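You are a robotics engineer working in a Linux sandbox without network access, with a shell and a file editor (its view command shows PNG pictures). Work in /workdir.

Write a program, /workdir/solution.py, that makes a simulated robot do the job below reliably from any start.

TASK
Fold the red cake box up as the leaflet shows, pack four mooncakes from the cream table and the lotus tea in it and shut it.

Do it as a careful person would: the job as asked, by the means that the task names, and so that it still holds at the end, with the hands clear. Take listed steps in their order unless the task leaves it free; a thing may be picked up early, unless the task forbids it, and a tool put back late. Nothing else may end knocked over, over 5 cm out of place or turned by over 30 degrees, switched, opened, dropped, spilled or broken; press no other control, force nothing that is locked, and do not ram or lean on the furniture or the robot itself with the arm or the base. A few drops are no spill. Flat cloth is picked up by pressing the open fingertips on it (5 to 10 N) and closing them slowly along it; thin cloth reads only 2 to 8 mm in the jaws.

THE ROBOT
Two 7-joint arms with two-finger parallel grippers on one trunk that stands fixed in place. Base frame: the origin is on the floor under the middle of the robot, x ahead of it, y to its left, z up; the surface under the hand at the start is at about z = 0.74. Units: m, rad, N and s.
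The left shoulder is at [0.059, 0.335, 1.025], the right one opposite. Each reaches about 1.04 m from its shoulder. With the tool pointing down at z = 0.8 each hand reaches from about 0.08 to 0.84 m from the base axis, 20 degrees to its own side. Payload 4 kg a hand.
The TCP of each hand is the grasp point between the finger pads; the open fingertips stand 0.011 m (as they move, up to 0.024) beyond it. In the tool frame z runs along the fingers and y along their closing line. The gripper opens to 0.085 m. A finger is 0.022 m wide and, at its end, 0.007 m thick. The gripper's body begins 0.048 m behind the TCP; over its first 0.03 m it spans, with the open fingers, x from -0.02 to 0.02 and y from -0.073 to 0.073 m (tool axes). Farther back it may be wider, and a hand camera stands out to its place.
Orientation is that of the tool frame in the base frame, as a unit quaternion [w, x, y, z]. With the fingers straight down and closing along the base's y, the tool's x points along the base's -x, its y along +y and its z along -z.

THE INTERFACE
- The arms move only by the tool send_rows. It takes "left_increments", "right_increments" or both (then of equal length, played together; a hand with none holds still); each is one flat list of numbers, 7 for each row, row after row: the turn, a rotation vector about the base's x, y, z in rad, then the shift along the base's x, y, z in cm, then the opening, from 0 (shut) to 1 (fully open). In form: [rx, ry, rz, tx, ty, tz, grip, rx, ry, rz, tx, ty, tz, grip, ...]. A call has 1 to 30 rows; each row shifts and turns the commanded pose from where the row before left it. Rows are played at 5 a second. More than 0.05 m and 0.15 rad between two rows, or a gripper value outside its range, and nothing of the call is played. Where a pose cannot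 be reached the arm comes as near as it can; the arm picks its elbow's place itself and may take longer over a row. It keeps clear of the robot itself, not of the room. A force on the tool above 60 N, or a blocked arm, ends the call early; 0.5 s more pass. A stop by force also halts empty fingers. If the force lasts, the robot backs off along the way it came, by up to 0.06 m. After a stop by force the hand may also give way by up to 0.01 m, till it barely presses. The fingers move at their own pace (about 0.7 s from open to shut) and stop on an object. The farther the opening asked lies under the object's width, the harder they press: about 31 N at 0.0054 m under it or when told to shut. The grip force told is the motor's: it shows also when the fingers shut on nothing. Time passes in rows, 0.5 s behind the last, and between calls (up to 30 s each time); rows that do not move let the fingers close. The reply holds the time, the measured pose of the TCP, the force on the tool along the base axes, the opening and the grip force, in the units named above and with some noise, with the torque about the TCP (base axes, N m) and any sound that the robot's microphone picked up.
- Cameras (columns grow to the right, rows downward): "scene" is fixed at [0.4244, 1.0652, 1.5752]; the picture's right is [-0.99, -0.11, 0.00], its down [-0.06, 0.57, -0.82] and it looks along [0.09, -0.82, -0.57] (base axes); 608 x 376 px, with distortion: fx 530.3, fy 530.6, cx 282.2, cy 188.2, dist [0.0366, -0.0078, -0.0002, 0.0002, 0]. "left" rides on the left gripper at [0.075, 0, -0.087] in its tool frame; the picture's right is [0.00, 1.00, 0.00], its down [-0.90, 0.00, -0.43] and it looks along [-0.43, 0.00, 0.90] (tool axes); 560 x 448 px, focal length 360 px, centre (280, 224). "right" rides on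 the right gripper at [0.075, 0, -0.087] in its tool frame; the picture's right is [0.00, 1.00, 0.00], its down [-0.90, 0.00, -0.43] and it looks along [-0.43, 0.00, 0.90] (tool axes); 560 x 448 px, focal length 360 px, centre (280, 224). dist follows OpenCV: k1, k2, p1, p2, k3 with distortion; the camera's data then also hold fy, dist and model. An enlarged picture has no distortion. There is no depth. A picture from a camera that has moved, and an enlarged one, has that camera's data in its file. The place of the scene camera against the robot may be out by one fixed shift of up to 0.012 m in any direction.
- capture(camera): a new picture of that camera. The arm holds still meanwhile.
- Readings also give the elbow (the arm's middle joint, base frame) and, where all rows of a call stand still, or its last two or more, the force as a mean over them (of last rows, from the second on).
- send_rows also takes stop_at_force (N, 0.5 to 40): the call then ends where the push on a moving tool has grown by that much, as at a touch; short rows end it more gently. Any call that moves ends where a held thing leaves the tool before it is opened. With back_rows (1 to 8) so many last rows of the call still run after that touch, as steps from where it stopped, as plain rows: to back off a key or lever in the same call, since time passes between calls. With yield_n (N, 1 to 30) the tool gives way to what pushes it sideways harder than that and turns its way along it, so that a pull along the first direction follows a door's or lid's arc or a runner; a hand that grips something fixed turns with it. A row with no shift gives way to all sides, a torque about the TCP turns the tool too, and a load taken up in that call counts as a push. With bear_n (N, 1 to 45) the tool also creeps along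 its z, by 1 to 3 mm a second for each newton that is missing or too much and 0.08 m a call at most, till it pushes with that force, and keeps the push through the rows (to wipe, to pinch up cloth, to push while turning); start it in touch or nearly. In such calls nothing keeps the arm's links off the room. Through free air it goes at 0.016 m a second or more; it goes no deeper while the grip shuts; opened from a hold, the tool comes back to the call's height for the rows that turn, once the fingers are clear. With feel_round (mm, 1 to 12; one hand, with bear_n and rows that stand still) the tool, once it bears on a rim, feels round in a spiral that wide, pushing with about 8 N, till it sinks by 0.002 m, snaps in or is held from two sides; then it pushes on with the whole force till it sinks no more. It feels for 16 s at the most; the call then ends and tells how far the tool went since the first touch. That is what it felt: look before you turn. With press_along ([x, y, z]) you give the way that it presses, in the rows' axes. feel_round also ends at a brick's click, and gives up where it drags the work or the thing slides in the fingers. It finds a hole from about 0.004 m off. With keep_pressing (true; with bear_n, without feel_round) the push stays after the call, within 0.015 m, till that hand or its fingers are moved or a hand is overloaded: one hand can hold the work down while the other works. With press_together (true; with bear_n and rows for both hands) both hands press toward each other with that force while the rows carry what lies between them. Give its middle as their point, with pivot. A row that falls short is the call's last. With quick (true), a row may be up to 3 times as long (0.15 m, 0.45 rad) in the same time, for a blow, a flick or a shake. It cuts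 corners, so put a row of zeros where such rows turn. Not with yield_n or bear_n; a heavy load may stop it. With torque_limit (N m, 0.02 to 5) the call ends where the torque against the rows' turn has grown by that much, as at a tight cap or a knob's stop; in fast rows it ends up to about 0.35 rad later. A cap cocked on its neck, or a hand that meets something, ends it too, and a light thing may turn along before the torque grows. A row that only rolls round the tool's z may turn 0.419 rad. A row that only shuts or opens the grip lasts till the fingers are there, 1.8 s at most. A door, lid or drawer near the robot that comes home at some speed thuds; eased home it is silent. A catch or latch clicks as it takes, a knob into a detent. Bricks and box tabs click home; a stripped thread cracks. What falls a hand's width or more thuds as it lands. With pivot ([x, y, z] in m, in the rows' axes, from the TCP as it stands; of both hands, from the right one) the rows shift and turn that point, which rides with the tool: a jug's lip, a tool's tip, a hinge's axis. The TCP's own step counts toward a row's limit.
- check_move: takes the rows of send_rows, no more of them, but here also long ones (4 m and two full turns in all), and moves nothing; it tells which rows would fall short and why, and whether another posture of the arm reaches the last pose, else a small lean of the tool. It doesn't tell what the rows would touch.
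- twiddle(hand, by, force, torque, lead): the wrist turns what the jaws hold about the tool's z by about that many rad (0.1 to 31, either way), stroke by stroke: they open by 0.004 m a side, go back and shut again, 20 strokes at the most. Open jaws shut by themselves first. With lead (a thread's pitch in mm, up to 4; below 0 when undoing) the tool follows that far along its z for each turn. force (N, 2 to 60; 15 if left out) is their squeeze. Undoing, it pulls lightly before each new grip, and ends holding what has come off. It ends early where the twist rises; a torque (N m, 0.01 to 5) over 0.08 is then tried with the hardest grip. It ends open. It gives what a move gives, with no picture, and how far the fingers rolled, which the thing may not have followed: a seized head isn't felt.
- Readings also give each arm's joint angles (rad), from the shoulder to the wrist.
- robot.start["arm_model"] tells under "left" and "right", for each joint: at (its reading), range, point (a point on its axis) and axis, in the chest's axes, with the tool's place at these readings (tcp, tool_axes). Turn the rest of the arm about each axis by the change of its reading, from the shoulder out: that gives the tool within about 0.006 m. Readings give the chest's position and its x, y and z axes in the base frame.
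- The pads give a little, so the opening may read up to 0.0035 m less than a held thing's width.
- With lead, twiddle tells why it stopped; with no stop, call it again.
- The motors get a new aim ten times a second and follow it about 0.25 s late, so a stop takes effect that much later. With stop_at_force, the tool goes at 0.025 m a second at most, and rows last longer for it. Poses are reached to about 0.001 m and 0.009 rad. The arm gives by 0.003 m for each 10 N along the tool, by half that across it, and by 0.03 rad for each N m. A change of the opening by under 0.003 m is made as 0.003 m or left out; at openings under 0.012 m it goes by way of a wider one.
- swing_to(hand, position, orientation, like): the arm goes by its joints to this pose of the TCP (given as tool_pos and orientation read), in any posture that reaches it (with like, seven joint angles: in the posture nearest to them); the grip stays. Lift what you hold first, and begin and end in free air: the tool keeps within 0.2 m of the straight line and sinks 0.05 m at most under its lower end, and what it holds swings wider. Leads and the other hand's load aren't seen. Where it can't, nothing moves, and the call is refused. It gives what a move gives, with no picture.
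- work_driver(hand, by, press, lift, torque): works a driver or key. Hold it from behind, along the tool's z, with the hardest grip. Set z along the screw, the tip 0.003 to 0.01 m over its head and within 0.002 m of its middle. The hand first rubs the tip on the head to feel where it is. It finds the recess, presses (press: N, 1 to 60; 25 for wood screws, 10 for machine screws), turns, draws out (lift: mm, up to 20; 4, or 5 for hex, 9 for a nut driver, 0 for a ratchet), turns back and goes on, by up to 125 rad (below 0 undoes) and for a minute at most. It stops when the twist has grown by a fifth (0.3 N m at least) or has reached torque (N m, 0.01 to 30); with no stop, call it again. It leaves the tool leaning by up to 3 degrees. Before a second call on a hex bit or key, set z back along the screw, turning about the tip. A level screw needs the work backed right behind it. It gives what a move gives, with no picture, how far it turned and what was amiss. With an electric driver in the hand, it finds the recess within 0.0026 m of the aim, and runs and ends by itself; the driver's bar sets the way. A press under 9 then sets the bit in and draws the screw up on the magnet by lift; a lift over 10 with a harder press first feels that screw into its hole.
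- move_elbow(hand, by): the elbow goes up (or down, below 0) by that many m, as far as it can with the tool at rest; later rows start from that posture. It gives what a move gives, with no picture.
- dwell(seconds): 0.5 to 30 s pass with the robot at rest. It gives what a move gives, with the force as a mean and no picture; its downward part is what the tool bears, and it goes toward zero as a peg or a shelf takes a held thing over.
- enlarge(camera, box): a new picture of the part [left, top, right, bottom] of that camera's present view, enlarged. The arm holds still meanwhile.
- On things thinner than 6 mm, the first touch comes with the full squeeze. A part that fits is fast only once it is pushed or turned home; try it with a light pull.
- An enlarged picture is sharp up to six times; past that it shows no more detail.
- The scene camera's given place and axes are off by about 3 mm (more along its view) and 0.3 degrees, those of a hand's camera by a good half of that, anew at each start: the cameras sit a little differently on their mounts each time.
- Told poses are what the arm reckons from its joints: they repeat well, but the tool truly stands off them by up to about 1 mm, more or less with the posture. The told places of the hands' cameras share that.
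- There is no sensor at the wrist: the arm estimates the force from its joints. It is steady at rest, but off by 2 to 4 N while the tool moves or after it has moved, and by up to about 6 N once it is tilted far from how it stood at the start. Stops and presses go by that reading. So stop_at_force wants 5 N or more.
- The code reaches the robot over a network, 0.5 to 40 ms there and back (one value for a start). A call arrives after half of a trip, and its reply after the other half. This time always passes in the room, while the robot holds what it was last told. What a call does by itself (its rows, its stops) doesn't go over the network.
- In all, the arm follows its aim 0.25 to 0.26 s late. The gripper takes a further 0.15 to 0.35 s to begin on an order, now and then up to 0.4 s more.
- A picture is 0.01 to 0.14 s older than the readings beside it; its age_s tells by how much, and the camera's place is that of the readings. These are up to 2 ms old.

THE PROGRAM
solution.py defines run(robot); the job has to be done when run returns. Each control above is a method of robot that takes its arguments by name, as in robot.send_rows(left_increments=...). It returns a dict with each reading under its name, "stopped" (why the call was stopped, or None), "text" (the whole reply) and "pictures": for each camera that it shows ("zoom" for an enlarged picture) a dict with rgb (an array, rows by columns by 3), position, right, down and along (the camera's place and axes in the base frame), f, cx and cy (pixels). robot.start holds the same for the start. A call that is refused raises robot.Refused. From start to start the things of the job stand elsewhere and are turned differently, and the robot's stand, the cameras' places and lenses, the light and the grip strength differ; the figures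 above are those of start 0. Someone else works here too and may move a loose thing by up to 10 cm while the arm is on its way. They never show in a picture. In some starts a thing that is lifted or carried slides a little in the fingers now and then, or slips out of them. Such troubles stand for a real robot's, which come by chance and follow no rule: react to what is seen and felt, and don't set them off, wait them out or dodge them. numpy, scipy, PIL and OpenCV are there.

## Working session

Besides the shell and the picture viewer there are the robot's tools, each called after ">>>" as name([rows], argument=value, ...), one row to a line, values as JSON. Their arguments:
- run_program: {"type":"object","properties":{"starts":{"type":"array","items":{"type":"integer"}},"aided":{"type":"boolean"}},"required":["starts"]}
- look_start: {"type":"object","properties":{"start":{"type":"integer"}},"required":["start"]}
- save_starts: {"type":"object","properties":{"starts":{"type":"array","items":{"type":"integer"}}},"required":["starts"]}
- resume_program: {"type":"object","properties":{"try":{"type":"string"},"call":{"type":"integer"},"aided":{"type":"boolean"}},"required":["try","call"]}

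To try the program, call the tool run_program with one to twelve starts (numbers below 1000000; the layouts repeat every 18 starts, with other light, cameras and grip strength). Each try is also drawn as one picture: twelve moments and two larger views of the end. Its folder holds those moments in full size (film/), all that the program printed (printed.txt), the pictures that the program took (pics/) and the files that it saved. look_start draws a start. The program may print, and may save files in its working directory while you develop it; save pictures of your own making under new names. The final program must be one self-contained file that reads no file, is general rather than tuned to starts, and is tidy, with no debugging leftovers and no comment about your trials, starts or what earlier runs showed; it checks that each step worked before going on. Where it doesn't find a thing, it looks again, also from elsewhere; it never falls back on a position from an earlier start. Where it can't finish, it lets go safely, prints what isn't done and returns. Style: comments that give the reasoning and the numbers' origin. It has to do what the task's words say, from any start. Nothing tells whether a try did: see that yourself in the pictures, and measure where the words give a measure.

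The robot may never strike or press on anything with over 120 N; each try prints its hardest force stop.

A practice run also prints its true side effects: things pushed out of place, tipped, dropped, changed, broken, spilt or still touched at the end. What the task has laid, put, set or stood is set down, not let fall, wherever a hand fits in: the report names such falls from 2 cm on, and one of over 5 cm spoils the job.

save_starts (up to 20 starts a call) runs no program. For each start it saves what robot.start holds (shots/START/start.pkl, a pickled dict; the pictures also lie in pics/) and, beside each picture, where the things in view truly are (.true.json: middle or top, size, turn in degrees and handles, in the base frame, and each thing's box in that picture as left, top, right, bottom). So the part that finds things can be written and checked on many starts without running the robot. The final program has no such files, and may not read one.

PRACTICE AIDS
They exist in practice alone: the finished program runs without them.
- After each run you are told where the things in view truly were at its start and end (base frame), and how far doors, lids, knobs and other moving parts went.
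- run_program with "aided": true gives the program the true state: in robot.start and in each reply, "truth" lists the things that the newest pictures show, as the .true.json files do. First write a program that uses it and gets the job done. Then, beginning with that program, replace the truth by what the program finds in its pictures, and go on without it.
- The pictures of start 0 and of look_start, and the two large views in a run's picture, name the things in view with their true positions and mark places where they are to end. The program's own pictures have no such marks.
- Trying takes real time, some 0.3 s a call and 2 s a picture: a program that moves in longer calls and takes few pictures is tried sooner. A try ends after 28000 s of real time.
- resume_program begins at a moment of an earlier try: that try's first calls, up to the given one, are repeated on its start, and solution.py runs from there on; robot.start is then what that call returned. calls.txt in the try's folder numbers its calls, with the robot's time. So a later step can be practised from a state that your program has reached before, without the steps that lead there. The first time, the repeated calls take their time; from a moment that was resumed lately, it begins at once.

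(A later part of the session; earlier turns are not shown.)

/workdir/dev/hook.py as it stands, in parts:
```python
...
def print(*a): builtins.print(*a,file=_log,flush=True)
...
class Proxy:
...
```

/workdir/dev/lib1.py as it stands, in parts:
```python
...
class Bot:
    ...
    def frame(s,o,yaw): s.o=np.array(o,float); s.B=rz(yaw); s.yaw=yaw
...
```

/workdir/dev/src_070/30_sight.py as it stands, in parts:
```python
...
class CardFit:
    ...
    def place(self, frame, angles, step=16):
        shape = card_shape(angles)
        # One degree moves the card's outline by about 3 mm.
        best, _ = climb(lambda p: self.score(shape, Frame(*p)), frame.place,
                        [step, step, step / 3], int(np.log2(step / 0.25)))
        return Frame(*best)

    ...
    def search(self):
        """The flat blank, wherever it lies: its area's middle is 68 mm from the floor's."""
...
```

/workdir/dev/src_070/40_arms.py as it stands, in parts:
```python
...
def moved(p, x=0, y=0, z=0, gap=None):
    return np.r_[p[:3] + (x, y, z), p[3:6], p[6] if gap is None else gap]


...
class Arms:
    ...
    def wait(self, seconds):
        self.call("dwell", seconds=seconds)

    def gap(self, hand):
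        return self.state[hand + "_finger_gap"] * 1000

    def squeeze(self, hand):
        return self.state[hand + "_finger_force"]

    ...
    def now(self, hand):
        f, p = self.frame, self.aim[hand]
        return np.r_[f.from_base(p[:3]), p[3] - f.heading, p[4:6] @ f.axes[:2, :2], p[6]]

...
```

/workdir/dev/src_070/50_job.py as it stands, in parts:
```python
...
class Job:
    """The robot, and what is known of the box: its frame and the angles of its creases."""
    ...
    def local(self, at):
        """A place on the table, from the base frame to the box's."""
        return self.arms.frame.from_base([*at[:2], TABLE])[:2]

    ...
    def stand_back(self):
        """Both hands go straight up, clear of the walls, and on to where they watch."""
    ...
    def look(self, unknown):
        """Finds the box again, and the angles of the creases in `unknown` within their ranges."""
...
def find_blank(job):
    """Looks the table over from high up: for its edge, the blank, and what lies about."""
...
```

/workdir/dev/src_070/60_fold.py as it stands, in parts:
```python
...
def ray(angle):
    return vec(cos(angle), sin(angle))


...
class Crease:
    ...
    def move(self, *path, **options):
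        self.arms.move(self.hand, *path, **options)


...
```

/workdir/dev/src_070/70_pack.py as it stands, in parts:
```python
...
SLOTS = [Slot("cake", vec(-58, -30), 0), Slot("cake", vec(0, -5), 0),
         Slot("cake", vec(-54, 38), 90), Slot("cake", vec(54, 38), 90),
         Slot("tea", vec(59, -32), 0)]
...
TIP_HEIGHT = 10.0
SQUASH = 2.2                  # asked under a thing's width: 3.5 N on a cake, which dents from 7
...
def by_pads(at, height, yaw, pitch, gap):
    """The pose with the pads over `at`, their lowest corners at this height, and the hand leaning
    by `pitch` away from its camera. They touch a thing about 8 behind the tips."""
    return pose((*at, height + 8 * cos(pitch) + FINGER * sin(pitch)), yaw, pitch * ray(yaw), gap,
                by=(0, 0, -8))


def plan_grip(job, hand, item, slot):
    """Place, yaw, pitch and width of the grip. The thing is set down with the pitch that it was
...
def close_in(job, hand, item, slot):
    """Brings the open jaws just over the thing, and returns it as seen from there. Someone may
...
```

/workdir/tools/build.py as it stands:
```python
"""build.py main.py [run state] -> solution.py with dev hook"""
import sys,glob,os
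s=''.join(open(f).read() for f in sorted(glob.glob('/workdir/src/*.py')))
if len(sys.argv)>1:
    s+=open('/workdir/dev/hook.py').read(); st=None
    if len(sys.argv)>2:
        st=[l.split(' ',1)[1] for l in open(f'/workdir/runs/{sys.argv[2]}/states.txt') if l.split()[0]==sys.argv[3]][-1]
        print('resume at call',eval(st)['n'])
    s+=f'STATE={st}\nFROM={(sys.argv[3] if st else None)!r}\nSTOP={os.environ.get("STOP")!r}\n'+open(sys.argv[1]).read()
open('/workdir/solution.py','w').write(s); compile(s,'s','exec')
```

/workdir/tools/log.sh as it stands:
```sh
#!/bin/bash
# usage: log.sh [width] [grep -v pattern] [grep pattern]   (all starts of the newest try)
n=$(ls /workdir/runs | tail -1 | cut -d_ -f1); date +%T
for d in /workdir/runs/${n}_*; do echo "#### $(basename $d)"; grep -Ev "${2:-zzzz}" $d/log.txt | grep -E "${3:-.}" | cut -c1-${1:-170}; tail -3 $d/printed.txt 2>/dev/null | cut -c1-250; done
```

```bash
cd /workdir; python3 - <<'EOF'
import glob,re
for d in sorted(glob.glob('runs/06[2-9]_*')+glob.glob('runs/070_*')):
    try: L=open(d+'/log.txt').read().split('\n')
    except: continue
    out=[];last=''
    for l in L:
        if l.startswith('   item '): last=l
        m=re.match(r'   grip ([\d.]+) ([\d.]+) ([\d.]+)$',l)
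        if m and last:
            y=re.search(r'yaw (-?\d+)',last); e=re.search(r'err\[(.*?)\]',last)
            out.append('%s%s %s/%s/%.0f%s'%('L' if int(y[1])>0 else 'R','t' if 'tea' in last else '',m[1],m[2],float(m[3]),'**' if float(m[3])>9 and 'cake' in last else ''))
    if out: print(d[5:],' | '.join(out)[:200])
EOF
sed -n '/== bears/,/== flaps/p' runs/070_start5/log.txt | cut -c1-150 | grep  "first\|bite\|look"; sed -n '/== back/,$p' runs/070_start10/log.txt | head -12 | cut -c1-170; sed -n 286,294p runs/070_start10/calls.txt; cat dev/g3.py
```

```text
062_start4 R 46.8/47.5/1 | R 45.3/46.8/3 | R 46.8/48.0/3 | R 46.8/47.3/2 | R 45.5/46.8/4 | L 46.8/48.0/2 | L 45.5/47.3/4 | L 46.8/47.5/2 | L 45.8/46.8/5 | Rt 48.0/49.9/18
062_start8 R 46.8/48.2/0 | R 45.3/45.7/1 | R 43.8/44.6/1 | R 42.3/43.9/3 | R 46.8/47.5/2 | R 45.4/46.8/2 | R 44.4/46.4/5 | L 46.8/47.5/2 | L 45.4/47.2/3 | L 46.8/47.9/2 | L 45.7/47.2/4 | Rt 48.0/50.0/16
062_start9 R 46.8/47.9/2 | R 45.7/47.6/3 | R 46.8/49.3/5 | L 46.8/47.9/2 | L 45.7/47.6/4 | L 46.8/47.9/3 | L 46.1/47.6/3 | Rt 48.0/50.0/17
070_start1 R 45.8/47.3/3 | R 45.8/46.3/2 | R 44.8/46.0/4 | L 45.8/47.6/4 | L 45.8/47.3/3 | Rt 37.8/40.0/17
070_start10 R 45.8/45.6/0 | R 44.8/44.8/1 | R 43.8/44.4/1 | R 45.8/46.7/4 | R 45.8/46.4/0 | R 44.8/45.2/0 | R 43.8/44.4/0 | R 45.8/45.6/0 | R 44.8/44.4/0 | R 43.8/43.6/0 | R 45.8/46.4/0 | R 44.8/44.4/0 | R 43.8/4
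070_start11 R 45.8/47.5/3 | R 45.8/47.2/4 | L 45.8/46.5/7 | L 45.8/47.5/4 | Rt 37.8/40.3/3 | L 45.8/46.9/2
070_start12 R 45.8/47.1/3 | R 45.8/47.1/11** | L 45.8/47.7/2 | L 45.8/47.1/3 | Rt 47.8/50.0/17
070_start14 R 45.8/47.1/3 | R 45.8/47.1/4 | L 45.8/44.5/21** | L 45.8/47.5/3 | Rt 47.8/50.2/18 | L 45.8/46.4/0 | L 44.8/45.6/3
070_start16 R 45.8/47.2/5 | R 45.8/47.2/7 | L 45.8/47.2/7 | L 45.8/46.4/0 | L 44.8/45.6/1 | L 43.8/45.2/5 | Rt 37.8/40.0/17
070_start17 R 45.8/47.3/4 | R 45.8/47.3/5 | L 45.8/47.3/5 | L 45.8/47.5/5 | Rt 37.8/40.0/17
070_start2 R 45.8/47.6/4 | R 45.8/47.2/3 | L 45.8/47.2/4 | L 45.8/47.2/5 | Rt 47.8/50.0/17
070_start3 R 45.8/47.7/4 | R 45.8/47.4/3 | L 45.8/47.4/5 | L 45.8/47.7/3 | Rt 47.8/49.9/19
070_start5 R 45.8/47.6/5 | R 45.8/47.2/4 | L 45.8/44.4/28** | L 45.8/47.2/4 | Rt 47.8/50.0/17 | L 45.8/46.8/4
070_start6 R 45.8/47.7/3 | R 45.8/47.7/4 | L 45.8/46.8/1 | L 44.8/46.8/5 | L 45.8/47.7/4 | Rt 47.8/49.9/17
   bite [24.7 -0.1] [38.9 -0.5] [14.8  3. ] [  31.5 -226.7    6.8] [ 2.8 -2.5 25.6]
  first   #170 r [-149.7 -242.5   14.9] F[-13.8  -0.9  -0.4] g0.0/26
   bite [29.1 -1.4] [39.9 -0.6] [16.9  4.2] [  30.4 -226.7    6.8] [ 4.1 -2.5 25.5]
look #181 t=345 p22 [601.5  62.5   1.1] err[0.5 0.5 0.1] (wt 83) (iw 96) nw=91/92 (nfe 90)
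   bite [32.2 -2. ] [40.5  0.5] [16.4  1. ] [ -28.4 -226.5    6.8] [-1.1  0.8 30.9]
  first   #190 r [ 141.8 -242.1   18.1] F[1.1 1.1 0.4] g0.0/29
   bite [32.2 -2. ] [39.8  1. ] [16.4 -1.6] [ -28.9 -226.5    6.7] [-1.9  1.  30.9]
look #200 t=386 p24 [601.9  61.3   0.6] err[-0.1  0.3  0.6] (wt 83) (iw 96) fw=92/92 (nfe 90)
   bite [28.  -1.5] [41.3  0.4] [14.6  2.5] [   1.8 -196.3    6.8] [-2.7  2.5 32.2]
  first   #210 r [  -1.2 -332.3   17.8] F[0.8 1.  0.9] g0.0/28
   bite [28.2 -2.6] [39.4  0.6] [15.3  3.9] [   1.8 -194.5    6.8] [-2.4  2.3 32. ]
look #221 t=424 p26 [603.   60.    0.5] err[-0.  -1.   0.5] (wt 83) (iw 96) f=8/0 (nfe 90)
   bite [27.2 -2.6] [39.9  0.5] [14.6  3.6] [   1.3 -195.4    6.9] [-1.   1.1 32.4]
  first   #231 r [   0.1 -332.7   17.4] F[ 0.9  1.3 -0.6] g0.0/29
   bite [24.4 -1.6] [39.2  0.5] [16.   3.8] [   1.3 -194.6    7. ] [-1.2  1.3 32.5]
look #243 t=463 p28 [602.9  61.4   0.5] err[-0.1 -0.6  0.5] (wt 83) (iw 96) f=-6/0 (nfe 90)
   bite [26.5 -1.7] [40.   0.7] [14.7  3.8] [   1.4 -196.7    6.9] [-1.5  2.1 31.3]
  first   #254 r [  -1.2 -331.6   16.5] F[0.2 0.4 0.8] g0.0/29
   bite [24.5 -1.4] [39.4  0.7] [15.1  3.7] [   1.4 -196.     6.9] [-1.4  2.3 31.3]
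look #266 t=504 p30 [604.5  61.7   0.2] err[ 0.5 -1.3  0.2] (wt 83) (iw 96) f=10/0 (nfe 90)
   bite [26.2 -1.4] [39.8  0.7] [15.6  4.7] [   0.6 -195.8    7. ] [-2.2  1.6 30.1]
  first   #276 r [  -0.  -343.8   15.7] F[  0.9 -13.7   0.8] g0.0/26
   bite [22.5 -0.3] [38.9  0.4] [15.2  2.9] [   0.6 -194.9    6.7] [-2.7  2.8 30.8]
look #289 t=542 p32 [604.8  64.3   0.2] err[-0.2  0.3  0.2] (wt 83) (iw 96) f=68/68 (nfe 90)
== back #282 t=557 real 1390
   item 120 cake [  72.2 -533.9] -7 (52, 52, 27) 0.93 yaw -188 pitch 0 err[2.5 0.3]
   item 35 cake [  71.5 -532.9] 18 (52, 52, 27) 1.09 yaw -188 pitch 0 err[1.9 1.2]
   !! #290 t=568.1 ['stopped in row 7 (right hand): the held thing left the tool; the commanded pose is now the measured one']
   grip 45.8 45.6 0.0
   grip 44.8 44.8 1.1
   grip 43.8 44.4 1.2
Trouble in fetch: the jaws missed the cake
look #297 t=576 p38 [560.3 130.1   2. ] err[-2.7 -2.9  1. ] (wt 82) (iw 97) bw=38/? (ns 89) (nw 89)
   items c[-129.  262.]err[-271.   70.] t[ 278. -376.]err[ 2.4 -0.8] -2 c[ 103. -420.]err[ 1.3 -1.1] c[139. 183.]err[-0.4  0.8]
   !! #298 t=578.6 ['heard: thud']
   item 120 cake [ 103.2 -418.4] 22 (52, 52, 27) 0.94 yaw -177 pitch 0 err[1.1 0.5]
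286 563.6 s send_rows
287 563.6 s capture
288 564.4 s send_rows
289 565.9 s send_rows
290 568.1 s send_rows
291 568.9 s send_rows
292 570.8 s send_rows
293 572.7 s send_rows
294 573.8 s send_rows
def run(robot):
    job=Job(Proxy(robot,301)); arms=job.arms; h='right'; arms.take_aim(h,-182,74); low=arms.now(h)
    def rd(): return '%.1f/%.1f'%(arms.gap(h),arms.squeeze(h))
    def to(p,*gs):
        arms.call('send_rows',**{h+'_increments':arms.increments(h,[arms.to_base(moved(p,gap=g)) for g in gs])})
        if arms.state['stopped']: arms.take_aim(h,-182,gs[-1])
        return rd()+('*' if arms.state['stopped'] else '')
    def dw(): arms.wait(.5); return rd()
    for k,base in enumerate((moved(low,x=-2),np.r_[627,-343,low[2:]])):
        if k: arms.move(h,moved(arms.now(h),gap=74),moved(arms.now(h),z=60,gap=74),moved(base,z=60),moved(base,z=10))
        for z in (9,6,4,2,1,0,-1,-2,-3):
            p=moved(base,z=z); to(p,58,58)
            a=to(p,46.3); print(k,'tip %.1f'%arms.tip(h)[2],a,dw(),dw())
    to(p,74); arms.move(h,moved(p,z=60))
```

```bash
cd /workdir; cat > dev/g4.py <<'EOF'
def run(robot):
    job=Job(Proxy(robot)); arms=job.arms; find_blank(job); job.look({})
    rng=np.random.default_rng(int(abs(arms.frame.place[0])*1000))
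    n=int(rng.integers(2))
    for item in sorted(job.items,key=lambda i:i.kind!='tea'):
        h='left' if job.local(item.at)[1]>0 else 'right'
        def rd(): return '%.1f/%.1f%s'%(arms.gap(h),arms.squeeze(h),'*' if arms.state['stopped'] else '')
        def dw(): arms.wait(.5); return rd()
        try:
            item=close_in(job,h,item,SLOTS[0]); at,yaw,pitch,width=plan_grip(job,h,item,SLOTS[0])
            for k,dy in enumerate((0,-50,50) if item.kind=='cake' else (0,)):
                off=rng.choice([-3,0,3]); n+=1
                low=by_pads(at+off*ray(yaw+dy+90),TIP_HEIGHT,yaw+dy,pitch,width+26)
                arms.move(h,moved(low,z=30)); arms.move(h,low,stop_at_force=6)
                g=width-SQUASH
                if n%2: arms.move(h,*[moved(low,gap=width+7)]*3,*[moved(low,gap=g)]*4); out=[rd()]
                else:
                    out=[]
                    for x in (width+10.5,width+4.2,width+1,g): arms.move(h,moved(low,gap=x)); out.append(rd())
                print('G',h[0],item.kind,k,'A' if n%2 else 'B','off',off,*out,'|',dw(),dw())
                arms.move(h,*[moved(low,gap=width+14)]*2,moved(low,z=40,gap=width+14)); arms.move(h,moved(low,z=40,gap=0))
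                arms.move(h,moved(low,z=40))
        except Trouble as e: print('TR',e); arms.move(h,*[moved(arms.now(h),gap=75)]*3)
        job.stand_back()
EOF
python3 tools/build.py dev/g4.py
```

```text
(no output)
```

>>> run_program(starts=[5,8,10,14,16,12], aided=true)

```text
start 5: the program ran to its end; ended at 219 s after 167 calls; force stops 0; side effects: none; picture: runs/073_start5/film.png
truly, at the start (base frame, m): red cake box middle [0.583, 0.047, 0.741], turned 175.0 degrees; mooncake middle [0.509, -0.358, 0.753], turned -35.0 degrees; red cake box inside top [0.583, 0.045, 0.743], turned 175.0 degrees; mooncake middle [0.573, 0.379, 0.753], turned -97.0 degrees; mooncake middle [0.701, 0.313, 0.753], turned -80.0 degrees; mooncake middle [0.656, -0.351, 0.753], turned -80.0 degrees; lotus tea middle [0.747, -0.263, 0.754], turned 105.0 degrees; red cake box right front ear middle [0.462, 0.17, 0.741], turned to -0.0 degrees (shut 90.0, open 0.0); red cake box wall top middle [0.594, 0.184, 0.741], turned to -0.0 degrees (shut 90.0, open 0.0); red cake box front wall middle [0.592, 0.157, 0.741], turned to -0.0 degrees (shut 90.0, open 0.0); red cake box inner wall middle [0.597, 0.211, 0.741], turned to -0.0 degrees (shut 90.0, open 0.0); red cake box lid flap middle [0.556, -0.27, 0.741], turned to 0.0 degrees (shut 90.0, open 0.0); red cake box right side middle [0.453, 0.058, 0.741], turned to 0.0 degrees (shut 90.0, open 0.0); red cake box lid middle [0.565, -0.169, 0.741], turned to 0.0 degrees (shut 90.0, open 0.0); red cake box right lid wing middle [0.444, -0.162, 0.741], turned to 0.0 degrees (shut 90.0, open 0.0); red cake box left lid wing middle [0.685, -0.182, 0.741], turned to 0.0 degrees (shut 90.0, open 0.0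)
truly, at the end (base frame, m): red cake box middle [0.583, 0.047, 0.741], turned 175.0 degrees; mooncake middle [0.506, -0.356, 0.753], turned -34.0 degrees; red cake box inside top [0.583, 0.045, 0.743], turned 175.0 degrees; mooncake middle [0.57, 0.38, 0.753], turned -98.0 degrees; mooncake middle [0.701, 0.317, 0.753], turned -80.0 degrees; mooncake middle [0.657, -0.354, 0.753], turned -80.0 degrees; lotus tea middle [0.748, -0.265, 0.754], turned 105.0 degrees; red cake box front wall middle [0.592, 0.157, 0.741], turned to -0.0 degrees (shut 90.0, open 0.0); red cake box lid middle [0.565, -0.169, 0.741], turned to 0.0 degrees (shut 90.0, open 0.0); red cake box wall top middle [0.594, 0.184, 0.741], turned to -0.0 degrees (shut 90.0, open 0.0); red cake box lid flap middle [0.556, -0.27, 0.741], turned to 0.0 degrees (shut 90.0, open 0.0); red cake box inner wall middle [0.597, 0.211, 0.741], turned to -0.0 degrees (shut 90.0, open 0.0); red cake box left lid wing middle [0.685, -0.182, 0.741], turned to 0.0 degrees (shut 90.0, open 0.0); red cake box right lid wing middle [0.444, -0.162, 0.741], turned to 0.0 degrees (shut 90.0, open 0.0); red cake box left front ear middle [0.722, 0.148, 0.741], turned to -0.0 degrees (shut 90.0, open 0.0); red cake box right front ear middle [0.462, 0.17, 0.741], turned to -0.0 degrees (shut 90.0, open 0.0)
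truly, parts that move: red cake box right front ear turns from 90 (shut) to 0 (open) degrees: -0 at the start, -0 to -0 on the way, -0 at the end; red cake box wall top turns from 90 (shut) to 0 (open) degrees: -0 at the start, -0 to -0 on the way, -0 at the end; red cake box front wall turns from 90 (shut) to 0 (open) degrees: -0 at the start, -0 to -0 on the way, -0 at the end; red cake box inner wall turns from 90 (shut) to 0 (open) degrees: -0 at the start, -0 to -0 on the way, -0 at the end; red cake box lid flap turns from 90 (shut) to 0 (open) degrees: 0 at the start, 0 to 0 on the way, 0 at the end; red cake box right side turns from 90 (shut) to 0 (open) degrees: 0 at the start, 0 to 0 on the way, 0 at the end; red cake box lid turns from 90 (shut) to 0 (open) degrees: 0 at the start, 0 to 0 on the way, 0 at the end; red cake box right lid wing turns from 90 (shut) to 0 (open) degrees: 0 at the start, 0 to 0 on the way, 0 at the end

start 8: the program ran to its end; ended at 230 s after 171 calls; force stops 0; side effects: none; picture: runs/073_start8/film.png
truly, at the start (base frame, m): red cake box middle [0.483, 0.101, 0.741], turned 144.0 degrees; mooncake middle [0.602, 0.42, 0.753], turned -38.0 degrees; red cake box inside top [0.482, 0.1, 0.743], turned 144.0 degrees; mooncake middle [0.626, -0.343, 0.753], turned -5.0 degrees; mooncake middle [0.53, -0.348, 0.753], turned -8.0 degrees; mooncake middle [0.391, 0.36, 0.753], turned -75.0 degrees; lotus tea middle [0.625, -0.208, 0.754], turned -74.0 degrees; red cake box right front ear middle [0.443, 0.269, 0.741], turned to -0.0 degrees (shut 90.0, open 0.0); red cake box left lid wing middle [0.452, -0.147, 0.741], turned to 0.0 degrees (shut 90.0, open 0.0); red cake box front wall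 middle [0.547, 0.191, 0.741], turned to -0.0 degrees (shut 90.0, open 0.0); red cake box wall top middle [0.564, 0.213, 0.741], turned to -0.0 degrees (shut 90.0, open 0.0); red cake box inner wall middle [0.579, 0.235, 0.741], turned to -0.0 degrees (shut 90.0, open 0.0); red cake box left back ear middle [0.524, -0.064, 0.741], turned to 0.0 degrees (shut 90.0, open 0.0); red cake box right side middle [0.377, 0.178, 0.741], turned to 0.0 degrees (shut 90.0, open 0.0); red cake box lid middle [0.356, -0.074, 0.741], turned to 0.0 degrees (shut 90.0, open 0.0); red cake box back wall middle [0.418, 0.011, 0.741], turned to -0.0 degrees (shut 90.0, open 0.0)
truly, at the end (base frame, m): red cake box middle [0.483, 0.101, 0.741], turned 144.0 degrees; mooncake middle [0.6, 0.415, 0.753], turned -37.0 degrees; red cake box inside top [0.482, 0.1, 0.743], turned 144.0 degrees; mooncake middle [0.624, -0.343, 0.753], turned -6.0 degrees; mooncake middle [0.536, -0.351, 0.753], turned -9.0 degrees; mooncake middle [0.394, 0.361, 0.753], turned -77.0 degrees; lotus tea middle [0.626, -0.21, 0.754], turned -75.0 degrees; red cake box front wall middle [0.547, 0.191, 0.741], turned to -0.0 degrees (shut 90.0, open 0.0); red cake box lid middle [0.356, -0.074, 0.741], turned to 0.0 degrees (shut 90.0, open 0.0); red cake box wall top middle [0.564, 0.213, 0.741], turned to -0.0 degrees (shut 90.0, open 0.0); red cake box lid flap middle [0.297, -0.156, 0.741], turned to 0.0 degrees (shut 90.0, open 0.0); red cake box inner wall middle [0.579, 0.235, 0.741], turned to -0.0 degrees (shut 90.0, open 0.0); red cake box left lid wing middle [0.452, -0.147, 0.741], turned to 0.0 degrees (shut 90.0, open 0.0); red cake box right lid wing middle [0.256, -0.006, 0.741], turned to 0.0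 degrees (shut 90.0, open 0.0); red cake box left front ear middle [0.654, 0.116, 0.741], turned to -0.0 degrees (shut 90.0, open 0.0); red cake box right front ear middle [0.443, 0.269, 0.741], turned to -0.0 degrees (shut 90.0, open 0.0)
truly, parts that move: red cake box right front ear turns from 90 (shut) to 0 (open) degrees: -0 at the start, -0 to -0 on the way, -0 at the end; red cake box left lid wing turns from 90 (shut) to 0 (open) degrees: 0 at the start, 0 to 0 on the way, 0 at the end; red cake box front wall turns from 90 (shut) to 0 (open) degrees: -0 at the start, -0 to -0 on the way, -0 at the end; red cake box wall top turns from 90 (shut) to 0 (open) degrees: -0 at the start, -0 to -0 on the way, -0 at the end; red cake box inner wall turns from 90 (shut) to 0 (open) degrees: -0 at the start, -0 to -0 on the way, -0 at the end; red cake box left back ear turns from 90 (shut) to 0 (open) degrees: 0 at the start, 0 to 0 on the way, 0 at the end; red cake box right side turns from 90 (shut) to 0 (open) degrees: 0 at the start, 0 to 0 on the way, 0 at the end; red cake box lid turns from 90 (shut) to 0 (open) degrees: 0 at the start, 0 to 0 on the way, 0 at the end

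start 10: the program ran to its end; ended at 228 s after 171 calls; force stops 0; side effects: none; picture: runs/073_start10/film.png
truly, at the start (base frame, m): red cake box middle [0.572, 0.063, 0.741], turned -167.0 degrees; mooncake middle [0.693, 0.317, 0.753], turned -49.0 degrees; red cake box inside top [0.572, 0.061, 0.743], turned -167.0 degrees; mooncake middle [0.424, 0.387, 0.753], turned -90.0 degrees; mooncake middle [0.677, -0.285, 0.753], turned -114.0 degrees; mooncake middle [0.647, -0.401, 0.753], turned -69.0 degrees; lotus tea middle [0.849, -0.235, 0.754], turned 6.0 degrees; red cake box wall top middle [0.541, 0.198, 0.741], turned to -0.0 degrees (shut 90.0, open 0.0); red cake box inner wall middle [0.536, 0.224, 0.741], turned to -0.0 degrees (shut 90.0, open 0.0); red cake box front wall middle [0.547, 0.171, 0.741], turned to -0.0 degrees (shut 90.0, open 0.0); red cake box right front ear middle [0.42, 0.144, 0.741], turned to -0.0 degrees (shut 90.0, open 0.0); red cake box right lid wing middle [0.502, -0.178, 0.741], turned to 0.0 degrees (shut 90.0, open 0.0); red cake box left front ear middle [0.674, 0.201, 0.741], turned to -0.0 degrees (shut 90.0, open 0.0); red cake box right side middle [0.444, 0.034, 0.741], turned to 0.0 degrees (shut 90.0, open 0.0); red cake box right back ear middle [0.468, -0.073, 0.741], turned to 0.0 degrees (shut 90.0, open 0.0); red cake box left side middle [0.699, 0.091, 0.741], turned to 0.0 degrees (shut 90.0, open 0.0)
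truly, at the end (base frame, m): red cake box middle [0.571, 0.065, 0.742], turned -167.0 degrees; mooncake middle [0.43, 0.32, 0.753], turned -89.0 degrees; red cake box inside top [0.571, 0.063, 0.743], turned -167.0 degrees; mooncake middle [0.695, 0.312, 0.753], turned -50.0 degrees; mooncake middle [0.674, -0.284, 0.753], turned -113.0 degrees; mooncake middle [0.65, -0.403, 0.753], turned -70.0 degrees; lotus tea middle [0.849, -0.233, 0.754], turned 5.0 degrees; red cake box front wall middle [0.547, 0.173, 0.742], turned to 0.0 degrees (shut 90.0, open 0.0); red cake box wall top middle [0.541, 0.199, 0.742], turned to -0.0 degrees (shut 90.0, open 0.0); red cake box lid middle [0.618, -0.147, 0.741], turned to 0.0 degrees (shut 90.0, open 0.0); red cake box lid flap middle [0.64, -0.245, 0.741], turned to -0.0 degrees (shut 90.0, open 0.0); red cake box inner wall middle [0.535, 0.226, 0.742], turned to -0.0 degrees (shut 90.0, open 0.0); red cake box left lid wing middle [0.736, -0.123, 0.741], turned to 0.0 degrees (shut 90.0, open 0.0); red cake box right lid wing middle [0.501, -0.176, 0.741], turned to 0.0 degrees (shut 90.0, open 0.0); red cake box left front ear middle [0.674, 0.203, 0.742], turned to 0.0 degrees (shut 90.0, open 0.0); red cake box right front ear middle [0.419, 0.146, 0.742], turned to 0.0 degrees (shut 90.0, open 0.0)
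truly, parts that move: red cake box wall top turns from 90 (shut) to 0 (open) degrees: -0 at the start, -0 to -0 on the way, -0 at the end; red cake box inner wall turns from 90 (shut) to 0 (open) degrees: -0 at the start, -0 to -0 on the way, -0 at the end; red cake box front wall turns from 90 (shut) to 0 (open) degrees: -0 at the start, -0 to -0 on the way, 0 at the end; red cake box right front ear turns from 90 (shut) to 0 (open) degrees: -0 at the start, -0 to -0 on the way, 0 at the end; red cake box right lid wing turns from 90 (shut) to 0 (open) degrees: 0 at the start, 0 to 0 on the way, 0 at the end; red cake box left front ear turns from 90 (shut) to 0 (open) degrees: -0 at the start, -0 to -0 on the way, 0 at the end; red cake box right side turns from 90 (shut) to 0 (open) degrees: 0 at the start, 0 to 0 on the way, 0 at the end; red cake box right back ear turns from 90 (shut) to 0 (open) degrees: 0 at the start, 0 to 0 on the way, 0 at the end

start 14: the program ran to its end; ended at 240 s after 172 calls; force stops 0; side effects: none; picture: runs/073_start14/film.png
truly, at the start (base frame, m): red cake box middle [0.541, 0.159, 0.741], turned 167.0 degrees; mooncake middle [0.698, -0.118, 0.753], turned 32.0 degrees; red cake box inside top [0.541, 0.157, 0.743], turned 167.0 degrees; mooncake middle [0.577, 0.444, 0.753], turned -72.0 degrees; mooncake middle [0.597, -0.328, 0.753], turned 79.0 degrees; mooncake middle [0.454, 0.453, 0.753], turned -128.0 degrees; lotus tea middle [0.813, -0.245, 0.754], turned 85.0 degrees; red cake box lid flap middle [0.472, -0.151, 0.741], turned to 0.0 degrees (shut 90.0, open 0.0); red cake box lid middle [0.494, -0.052, 0.741], turned to 0.0 degrees (shut 90.0, open 0.0); red cake box left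 lid wing middle [0.611, -0.081, 0.741], turned to 0.0 degrees (shut 90.0, open 0.0); red cake box right lid wing middle [0.375, -0.029, 0.741], turned to 0.0 degrees (shut 90.0, open 0.0); red cake box inner wall middle [0.577, 0.32, 0.741], turned to -0.0 degrees (shut 90.0, open 0.0); red cake box back wall middle [0.517, 0.051, 0.741], turned to -0.0 degrees (shut 90.0, open 0.0); red cake box wall top middle [0.571, 0.294, 0.741], turned to -0.0 degrees (shut 90.0, open 0.0); red cake box left back ear middle [0.644, 0.023, 0.741], turned to 0.0 degrees (shut 90.0, open 0.0); red cake box front wall middle [0.565, 0.267, 0.741], turned to -0.0 degrees (shut 90.0, open 0.0)
truly, at the end (base frame, m): red cake box middle [0.541, 0.159, 0.741], turned 167.0 degrees; mooncake middle [0.696, -0.12, 0.753], turned 32.0 degrees; red cake box inside top [0.541, 0.157, 0.743], turned 167.0 degrees; mooncake middle [0.574, 0.441, 0.753], turned -72.0 degrees; mooncake middle [0.456, 0.45, 0.753], turned -128.0 degrees; lotus tea middle [0.814, -0.248, 0.754], turned 86.0 degrees; red cake box front wall middle [0.565, 0.267, 0.741], turned to -0.0 degrees (shut 90.0, open 0.0); red cake box lid middle [0.494, -0.052, 0.741], turned to 0.0 degrees (shut 90.0, open 0.0); red cake box wall top middle [0.571, 0.294, 0.741], turned to -0.0 degrees (shut 90.0, open 0.0); red cake box lid flap middle [0.472, -0.151, 0.741], turned to 0.0 degrees (shut 90.0, open 0.0); red cake box inner wall middle [0.577, 0.32, 0.741], turned to -0.0 degrees (shut 90.0, open 0.0); red cake box left lid wing middle [0.611, -0.081, 0.741], turned to 0.0 degrees (shut 90.0, open 0.0); red cake box right lid wing middle [0.375, -0.029, 0.741], turned to 0.0 degrees (shut 90.0, open 0.0); red cake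 box left front ear middle [0.693, 0.24, 0.741], turned to -0.0 degrees (shut 90.0, open 0.0); red cake box right front ear middle [0.438, 0.297, 0.741], turned to -0.0 degrees (shut 90.0, open 0.0); red cake box back wall middle [0.517, 0.051, 0.741], turned to -0.0 degrees (shut 90.0, open 0.0)
truly, parts that move: red cake box lid flap turns from 90 (shut) to 0 (open) degrees: 0 at the start, 0 to 0 on the way, 0 at the end; red cake box lid turns from 90 (shut) to 0 (open) degrees: 0 at the start, 0 to 0 on the way, 0 at the end; red cake box left lid wing turns from 90 (shut) to 0 (open) degrees: 0 at the start, 0 to 0 on the way, 0 at the end; red cake box right lid wing turns from 90 (shut) to 0 (open) degrees: 0 at the start, 0 to 0 on the way, 0 at the end; red cake box inner wall turns from 90 (shut) to 0 (open) degrees: -0 at the start, -0 to -0 on the way, -0 at the end; red cake box back wall turns from 90 (shut) to 0 (open) degrees: -0 at the start, -0 to -0 on the way, -0 at the end; red cake box wall top turns from 90 (shut) to 0 (open) degrees: -0 at the start, -0 to -0 on the way, -0 at the end; red cake box left back ear turns from 90 (shut) to 0 (open) degrees: 0 at the start, 0 to 0 on the way, 0 at the end

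start 16: the program ran to its end; ended at 230 s after 174 calls; force stops 0; side effects: none; picture: runs/073_start16/film.png
truly, at the start (base frame, m): red cake box middle [0.526, -0.033, 0.741], turned -177.0 degrees; mooncake middle [0.736, -0.302, 0.753], turned 91.0 degrees; red cake box inside top [0.526, -0.035, 0.743], turned -177.0 degrees; mooncake middle [0.427, 0.283, 0.753], turned -94.0 degrees; mooncake middle [0.724, -0.419, 0.753], turned -121.0 degrees; mooncake middle [0.552, 0.256, 0.753], turned -42.0 degrees; lotus tea middle [0.808, -0.228, 0.754], turned -167.0 degrees; red cake box inner wall middle [0.518, 0.131, 0.741], turned to -0.0 degrees (shut 90.0, open 0.0); red cake box wall top middle [0.519, 0.105, 0.741], turned to -0.0 degrees (shut 90.0, open 0.0); red cake box front wall middle [0.52, 0.077, 0.741], turned to -0.0 degrees (shut 90.0, open 0.0); red cake box lid flap middle [0.542, -0.35, 0.741], turned to 0.0 degrees (shut 90.0, open 0.0); red cake box lid middle [0.537, -0.249, 0.741], turned to 0.0 degrees (shut 90.0, open 0.0); red cake box left front ear middle [0.651, 0.085, 0.741], turned to -0.0 degrees (shut 90.0, open 0.0); red cake box left lid wing middle [0.657, -0.247, 0.741], turned to 0.0 degrees (shut 90.0, open 0.0); red cake box right lid wing middle [0.416, -0.259, 0.741], turned to 0.0 degrees (shut 90.0, open 0.0); red cake box back wall middle [0.531, -0.144, 0.741], turned to -0.0 degrees (shut 90.0, open 0.0)
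truly, at the end (base frame, m): red cake box middle [0.526, -0.033, 0.741], turned -177.0 degrees; mooncake middle [0.79, -0.451, 0.753], turned -123.0 degrees; red cake box inside top [0.526, -0.035, 0.743], turned -177.0 degrees; mooncake middle [0.429, 0.285, 0.753], turned -94.0 degrees; mooncake middle [0.552, 0.252, 0.753], turned -41.0 degrees; lotus tea middle [0.809, -0.229, 0.754], turned -168.0 degrees; mooncake middle [0.735, -0.305, 0.753], turned 90.0 degrees; red cake box front wall middle [0.52, 0.077, 0.741], turned to -0.0 degrees (shut 90.0, open 0.0); red cake box lid middle [0.537, -0.249, 0.741], turned to 0.0 degrees (shut 90.0, open 0.0); red cake box lid flap middle [0.542, -0.35, 0.741], turned to 0.0 degrees (shut 90.0, open 0.0); red cake box inner wall middle [0.518, 0.131, 0.741], turned to -0.0 degrees (shut 90.0, open 0.0); red cake box left lid wing middle [0.657, -0.247, 0.741], turned to 0.0 degrees (shut 90.0, open 0.0); red cake box right lid wing middle [0.416, -0.259, 0.741], turned to 0.0 degrees (shut 90.0, open 0.0); red cake box left front ear middle [0.651, 0.085, 0.741], turned to -0.0 degrees (shut 90.0, open 0.0); red cake box right front ear middle [0.39, 0.072, 0.741], turned to -0.0 degrees (shut 90.0, open 0.0); red cake box back wall middle [0.531, -0.144, 0.741], turned to -0.0 degrees (shut 90.0, open 0.0)
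truly, parts that move: red cake box inner wall turns from 90 (shut) to 0 (open) degrees: -0 at the start, -0 to -0 on the way, -0 at the end; red cake box wall top turns from 90 (shut) to 0 (open) degrees: -0 at the start, -0 to -0 on the way, -0 at the end; red cake box front wall turns from 90 (shut) to 0 (open) degrees: -0 at the start, -0 to -0 on the way, -0 at the end; red cake box lid flap turns from 90 (shut) to 0 (open) degrees: 0 at the start, 0 to 0 on the way, 0 at the end; red cake box lid turns from 90 (shut) to 0 (open) degrees: 0 at the start, 0 to 0 on the way, 0 at the end; red cake box left front ear turns from 90 (shut) to 0 (open) degrees: -0 at the start, -0 to -0 on the way, -0 at the end; red cake box left lid wing turns from 90 (shut) to 0 (open) degrees: 0 at the start, 0 to 0 on the way, 0 at the end; red cake box right lid wing turns from 90 (shut) to 0 (open) degrees: 0 at the start, 0 to 0 on the way, 0 at the end

start 12: the program ran to its end; ended at 220 s after 171 calls; force stops 0; side effects: none; picture: runs/073_start12/film.png
truly, at the start (base frame, m): red cake box middle [0.616, 0.074, 0.741], turned -169.0 degrees; mooncake middle [0.595, -0.334, 0.753], turned -174.0 degrees; red cake box inside top [0.616, 0.073, 0.743], turned -169.0 degrees; mooncake middle [0.479, 0.355, 0.753], turned -94.0 degrees; mooncake middle [0.483, -0.37, 0.753], turned -13.0 degrees; mooncake middle [0.397, 0.365, 0.753], turned -112.0 degrees; lotus tea middle [0.682, -0.356, 0.754], turned 97.0 degrees; red cake box right front ear middle [0.467, 0.161, 0.741], turned to -0.0 degrees (shut 90.0, open 0.0); red cake box inner wall middle [0.585, 0.237, 0.741], turned to -0.0 degrees (shut 90.0, open 0.0); red cake box wall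 top middle [0.59, 0.21, 0.741], turned to -0.0 degrees (shut 90.0, open 0.0); red cake box front wall middle [0.595, 0.183, 0.741], turned to -0.0 degrees (shut 90.0, open 0.0); red cake box right side middle [0.488, 0.05, 0.741], turned to 0.0 degrees (shut 90.0, open 0.0); red cake box right lid wing middle [0.538, -0.163, 0.741], turned to 0.0 degrees (shut 90.0, open 0.0); red cake box left front ear middle [0.723, 0.209, 0.741], turned to -0.0 degrees (shut 90.0, open 0.0); red cake box right back ear middle [0.508, -0.058, 0.741], turned to 0.0 degrees (shut 90.0, open 0.0); red cake box lid middle [0.656, -0.138, 0.741], turned to 0.0 degrees (shut 90.0, open 0.0)
truly, at the end (base frame, m): red cake box middle [0.616, 0.074, 0.741], turned -169.0 degrees; mooncake middle [0.595, -0.334, 0.753], turned -175.0 degrees; red cake box inside top [0.616, 0.073, 0.743], turned -169.0 degrees; mooncake middle [0.481, 0.355, 0.753], turned -94.0 degrees; mooncake middle [0.488, -0.373, 0.753], turned -14.0 degrees; mooncake middle [0.404, 0.366, 0.753], turned -110.0 degrees; lotus tea middle [0.748, -0.401, 0.754], turned 97.0 degrees; red cake box front wall middle [0.595, 0.183, 0.741], turned to -0.0 degrees (shut 90.0, open 0.0); red cake box wall top middle [0.59, 0.21, 0.741], turned to -0.0 degrees (shut 90.0, open 0.0); red cake box lid middle [0.656, -0.138, 0.741], turned to 0.0 degrees (shut 90.0, open 0.0); red cake box lid flap middle [0.675, -0.237, 0.741], turned to 0.0 degrees (shut 90.0, open 0.0); red cake box inner wall middle [0.585, 0.237, 0.741], turned to -0.0 degrees (shut 90.0, open 0.0); red cake box right lid wing middle [0.538, -0.163, 0.741], turned to 0.0 degrees (shut 90.0, open 0.0); red cake box left lid wing middle [0.775, -0.119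, 0.741], turned to 0.0 degrees (shut 90.0, open 0.0); red cake box left front ear middle [0.723, 0.209, 0.741], turned to -0.0 degrees (shut 90.0, open 0.0); red cake box right front ear middle [0.467, 0.161, 0.741], turned to -0.0 degrees (shut 90.0, open 0.0)
truly, parts that move: red cake box right front ear turns from 90 (shut) to 0 (open) degrees: -0 at the start, -0 to -0 on the way, -0 at the end; red cake box inner wall turns from 90 (shut) to 0 (open) degrees: -0 at the start, -0 to -0 on the way, -0 at the end; red cake box wall top turns from 90 (shut) to 0 (open) degrees: -0 at the start, -0 to -0 on the way, -0 at the end; red cake box front wall turns from 90 (shut) to 0 (open) degrees: -0 at the start, -0 to -0 on the way, -0 at the end; red cake box right side turns from 90 (shut) to 0 (open) degrees: 0 at the start, 0 to 0 on the way, 0 at the end; red cake box right lid wing turns from 90 (shut) to 0 (open) degrees: 0 at the start, 0 to 0 on the way, 0 at the end; red cake box left front ear turns from 90 (shut) to 0 (open) degrees: -0 at the start, -0 to -0 on the way, -0 at the end; red cake box right back ear turns from 90 (shut) to 0 (open) degrees: 0 at the start, 0 to 0 on the way, 0 at the end
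```

```bash
cd /workdir; bash tools/log.sh 130 zzz "^G|TR|!!"
```

```text
13:18:24
#### 073_start10
G r tea 0 A off 0 40.4/18.4 | 40.4/18.4 40.4/18.3
G l cake 0 B off 0 58.8/0.1 52.8/0.0 48.8/0.3 47.2/4.1 | 47.2/3.3 47.2/3.9
G l cake 1 A off 0 47.2/3.9 | 47.2/3.3 47.2/4.0
G l cake 2 B off -3 58.8/0.0 52.8/0.1 48.8/0.0 46.7/3.6 | 46.7/4.0 46.7/3.4
G l cake 0 A off -3 46.7/3.9 | 46.7/3.6 46.7/3.5
G l cake 1 B off 3 58.8/0.1 52.8/0.1 48.8/0.1 47.2/3.7 | 47.2/3.9 47.2/4.2
G l cake 2 A off 3 46.7/3.3 | 46.7/3.8 46.7/3.0
G r cake 0 B off 3 58.8/0.1 52.0/0.2 48.8/0.1 47.2/3.7 | 47.2/3.6 47.2/3.6
G r cake 1 A off 3 47.2/3.9 | 47.2/4.0 47.2/4.4
G r cake 2 B off -3 58.4/0.1 52.4/0.0 49.6/0.6 46.7/4.7 | 46.7/4.0 46.7/4.4
G r cake 0 A off 3 46.7/3.1 | 46.7/2.6 46.7/2.7
G r cake 1 B off 0 59.2/0.0 52.0/0.1 49.2/0.3 47.2/3.9 | 47.2/3.6 47.2/3.5
G r cake 2 A off 3 47.2/3.5 | 47.2/3.2 47.2/3.7
#### 073_start12
G r tea 0 A off 3 50.0/17.3 | 50.0/17.6 50.0/17.4
G l cake 0 B off 0 59.3/0.1 52.1/0.0 48.8/0.2 47.7/2.9 | 47.7/2.9 47.7/3.0
G l cake 1 A off 0 47.1/3.2 | 47.1/2.9 47.1/2.8
G l cake 2 B off 0 58.7/0.0 52.8/0.0 48.8/0.4 47.7/3.2 | 47.7/3.9 47.7/3.9
G l cake 0 A off 3 46.7/4.2 | 46.7/3.5 46.7/3.6
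G l cake 1 B off -3 58.7/0.1 52.1/0.1 48.8/0.1 47.7/2.8 | 47.7/3.3 47.7/2.9
G l cake 2 A off 3 47.7/2.5 | 47.7/3.0 47.7/2.7
G r cake 0 B off -3 58.3/0.1 52.4/0.1 49.2/0.1 47.7/2.2 | 47.7/2.8 47.7/2.4
G r cake 1 A off -3 47.7/3.3 | 47.7/3.9 47.7/3.4
G r cake 2 B off 0 59.3/0.1 52.1/0.1 49.2/0.4 47.1/2.5 | 47.1/2.6 47.7/3.0
G r cake 0 A off 0 47.1/2.7 | 47.1/2.4 47.1/3.4
G r cake 1 B off -3 58.3/0.0 52.4/0.0 49.2/0.0 47.7/2.7 | 47.7/2.4 47.7/2.4
G r cake 2 A off 3 47.7/3.6 | 47.7/3.3 47.7/3.5
#### 073_start14
G r tea 0 B off 3 60.4/0.0 54.3/0.0 51.7/0.0 50.2/17.8 | 50.2/17.7 50.2/17.7
G l cake 0 A off -3 46.7/4.4 | 46.7/4.5 46.7/4.4
G l cake 1 B off 3 58.5/0.1 52.4/0.0 49.0/0.0 47.1/3.5 | 47.1/4.0 47.1/3.5
   !! #55 t=84.5 ['stopped in row 7 (left hand): the held thing left the tool; the commanded pose is now the measured one']
G l cake 2 A off -3 45.6/1.2 | 45.6/0.9 45.6/0.8
G l cake 0 B off 3 58.9/0.0 52.1/0.2 48.6/0.4 47.1/4.0 | 47.1/3.8 47.1/3.0
G l cake 1 A off 0 47.1/4.0 | 47.1/3.3 47.1/3.8
G l cake 2 B off 3 58.9/0.0 52.8/0.0 48.6/0.1 46.7/5.3 | 47.1/3.9 47.1/3.7
G r cake 0 A off 0 47.1/3.6 | 47.1/3.7 47.1/4.2
G r cake 1 B off 3 58.9/0.1 52.8/0.1 48.6/0.3 47.1/3.8 | 47.1/3.8 47.1/3.7
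G r cake 2 A off 3 47.1/3.0 | 47.1/2.8 47.1/2.9
G r cake 0 B off 0 58.5/0.0 52.4/0.0 49.0/0.0 47.1/4.3 | 47.1/4.4 47.1/4.4
G r cake 1 A off 3 47.1/2.6 | 47.1/3.3 47.1/3.1
G r cake 2 B off 0 58.9/0.2 52.1/0.0 48.6/0.5 47.1/4.3 | 47.1/4.7 47.1/4.8
#### 073_start16
G r tea 0 A off 3 40.0/17.8 | 40.0/17.4 40.0/17.8
   !! #35 t=42.4 ['stopped in row 1 (left hand): the held thing left the tool; the commanded pose is now the measured one']
G l cake 0 B off 3 58.4/0.0 52.4/0.0 49.6/0.0 46.4/2.4 | 46.4/2.5 46.4/2.8
G l cake 1 A off 3 46.8/4.6 | 46.8/3.7 46.8/4.0
G l cake 2 B off 0 58.8/0.2 52.0/0.0 48.8/0.0 46.4/6.1 | 46.4/6.3 46.4/6.2
G l cake 0 A off 0 47.2/5.3 | 47.2/4.9 47.2/5.0
G l cake 1 B off -3 58.4/0.2 52.4/0.0 49.2/0.1 47.2/6.7 | 47.2/7.4 47.2/6.6
G l cake 2 A off -3 46.8/5.5 | 46.8/4.7 46.8/5.4
G r cake 0 B off 3 58.4/0.0 52.4/0.0 49.2/0.1 43.2/5.7 | 46.4/0.8 46.4/0.2
   !! #121 t=156.4 ['stopped in row 7 (right hand): the held thing left the tool; the commanded pose is now the measured one']
G r cake 1 A off 0 46.0/0.7 | 46.0/0.7 46.0/0.9
G r cake 2 B off -3 58.4/0.1 52.4/0.1 49.2/0.0 42.8/24.8 | 47.6/0.1 47.6/0.1
G r cake 0 A off 3 47.6/5.1 | 47.6/5.2 47.6/5.3
G r cake 1 B off 3 59.2/0.1 52.0/0.1 49.2/0.0 43.2/27.7 | 46.8/0.7 46.4/0.9
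G r cake 2 A off 3 47.2/6.1 | 47.2/5.6 47.2/5.1
#### 073_start5
G r tea 0 A off 3 50.0/17.3 | 50.0/17.3 50.0/17.1
G l cake 0 B off 3 58.8/0.1 52.0/0.0 48.8/0.1 47.6/4.3 | 47.6/4.2 47.6/4.1
G l cake 1 A off 0 47.6/4.4 | 47.6/4.3 47.6/4.3
G l cake 2 B off -3 58.4/0.3 52.4/0.0 49.2/0.3 46.0/11.0 | 47.2/4.5 47.2/3.3
G r cake 0 A off 3 47.6/4.6 | 47.6/4.6 47.6/4.3
G r cake 1 B off 3 58.8/0.0 52.8/0.0 48.8/1.1 47.2/6.5 | 47.2/5.7 47.2/6.6
   !! #88 t=113.8 ['stopped in row 7 (right hand): the held thing left the tool; the commanded pose is now the measured one']
G r cake 2 A off -3 47.2/4.6 | 47.2/3.8 47.2/3.8
G l cake 0 B off 0 59.2/0.1 52.0/0.0 49.2/0.1 46.4/8.8 | 47.6/3.2 47.2/4.3
G l cake 1 A off -3 47.2/3.6 | 47.2/3.2 47.2/4.3
G l cake 2 B off 0 58.8/0.0 52.8/0.0 48.8/0.0 47.2/6.8 | 47.6/5.2 47.6/5.0
G r cake 0 A off 0 47.2/5.0 | 47.2/4.5 47.2/4.5
G r cake 1 B off 3 58.8/0.0 52.8/0.1 48.8/0.1 47.2/4.6 | 47.2/4.2 47.2/4.3
G r cake 2 A off 3 47.2/5.1 | 47.2/5.8 47.2/5.8
#### 073_start8
G r tea 0 B off 3 60.8/0.2 54.7/0.1 51.5/0.0 50.0/17.0 | 50.0/17.4 50.0/17.6
   !! #35 t=42.7 ['stopped in row 7 (left hand): the held thing left the tool; the commanded pose is now the measured one']
G l cake 0 A off 3 46.4/2.1 | 46.8/1.7 46.8/2.9
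G l cake 1 B off 3 58.7/0.1 52.9/0.0 49.0/0.0 47.2/2.9 | 47.2/2.8 47.2/2.8
G l cake 2 A off -3 47.2/2.7 | 47.2/2.0 47.2/2.1
G r cake 0 B off 0 58.7/0.0 51.8/0.1 49.0/0.1 46.4/9.6 | 47.9/4.4 47.2/3.0
G r cake 1 A off 3 47.2/2.6 | 47.2/2.3 47.2/2.7
G r cake 2 B off -3 58.7/0.1 52.9/0.0 49.0/0.5 47.2/5.4 | 45.7/0.0 47.2/4.2
G r cake 0 A off -3 47.2/3.4 | 47.2/3.6 47.2/3.2
G r cake 1 B off 0 58.3/0.0 52.6/0.0 49.7/0.1 46.8/3.5 | 46.8/3.8 46.8/4.2
G r cake 2 A off 3 47.2/3.5 | 47.2/3.3 47.2/3.1
G l cake 0 B off 3 58.3/0.0 52.9/0.1 49.7/0.0 47.2/3.0 | 47.2/3.6 47.2/3.1
G l cake 1 A off -3 47.2/3.6 | 47.2/3.6 47.2/3.4
G l cake 2 B off 0 58.3/0.0 52.6/0.1 49.7/0.1 47.2/4.1 | 47.2/4.1 47.2/3.8
```

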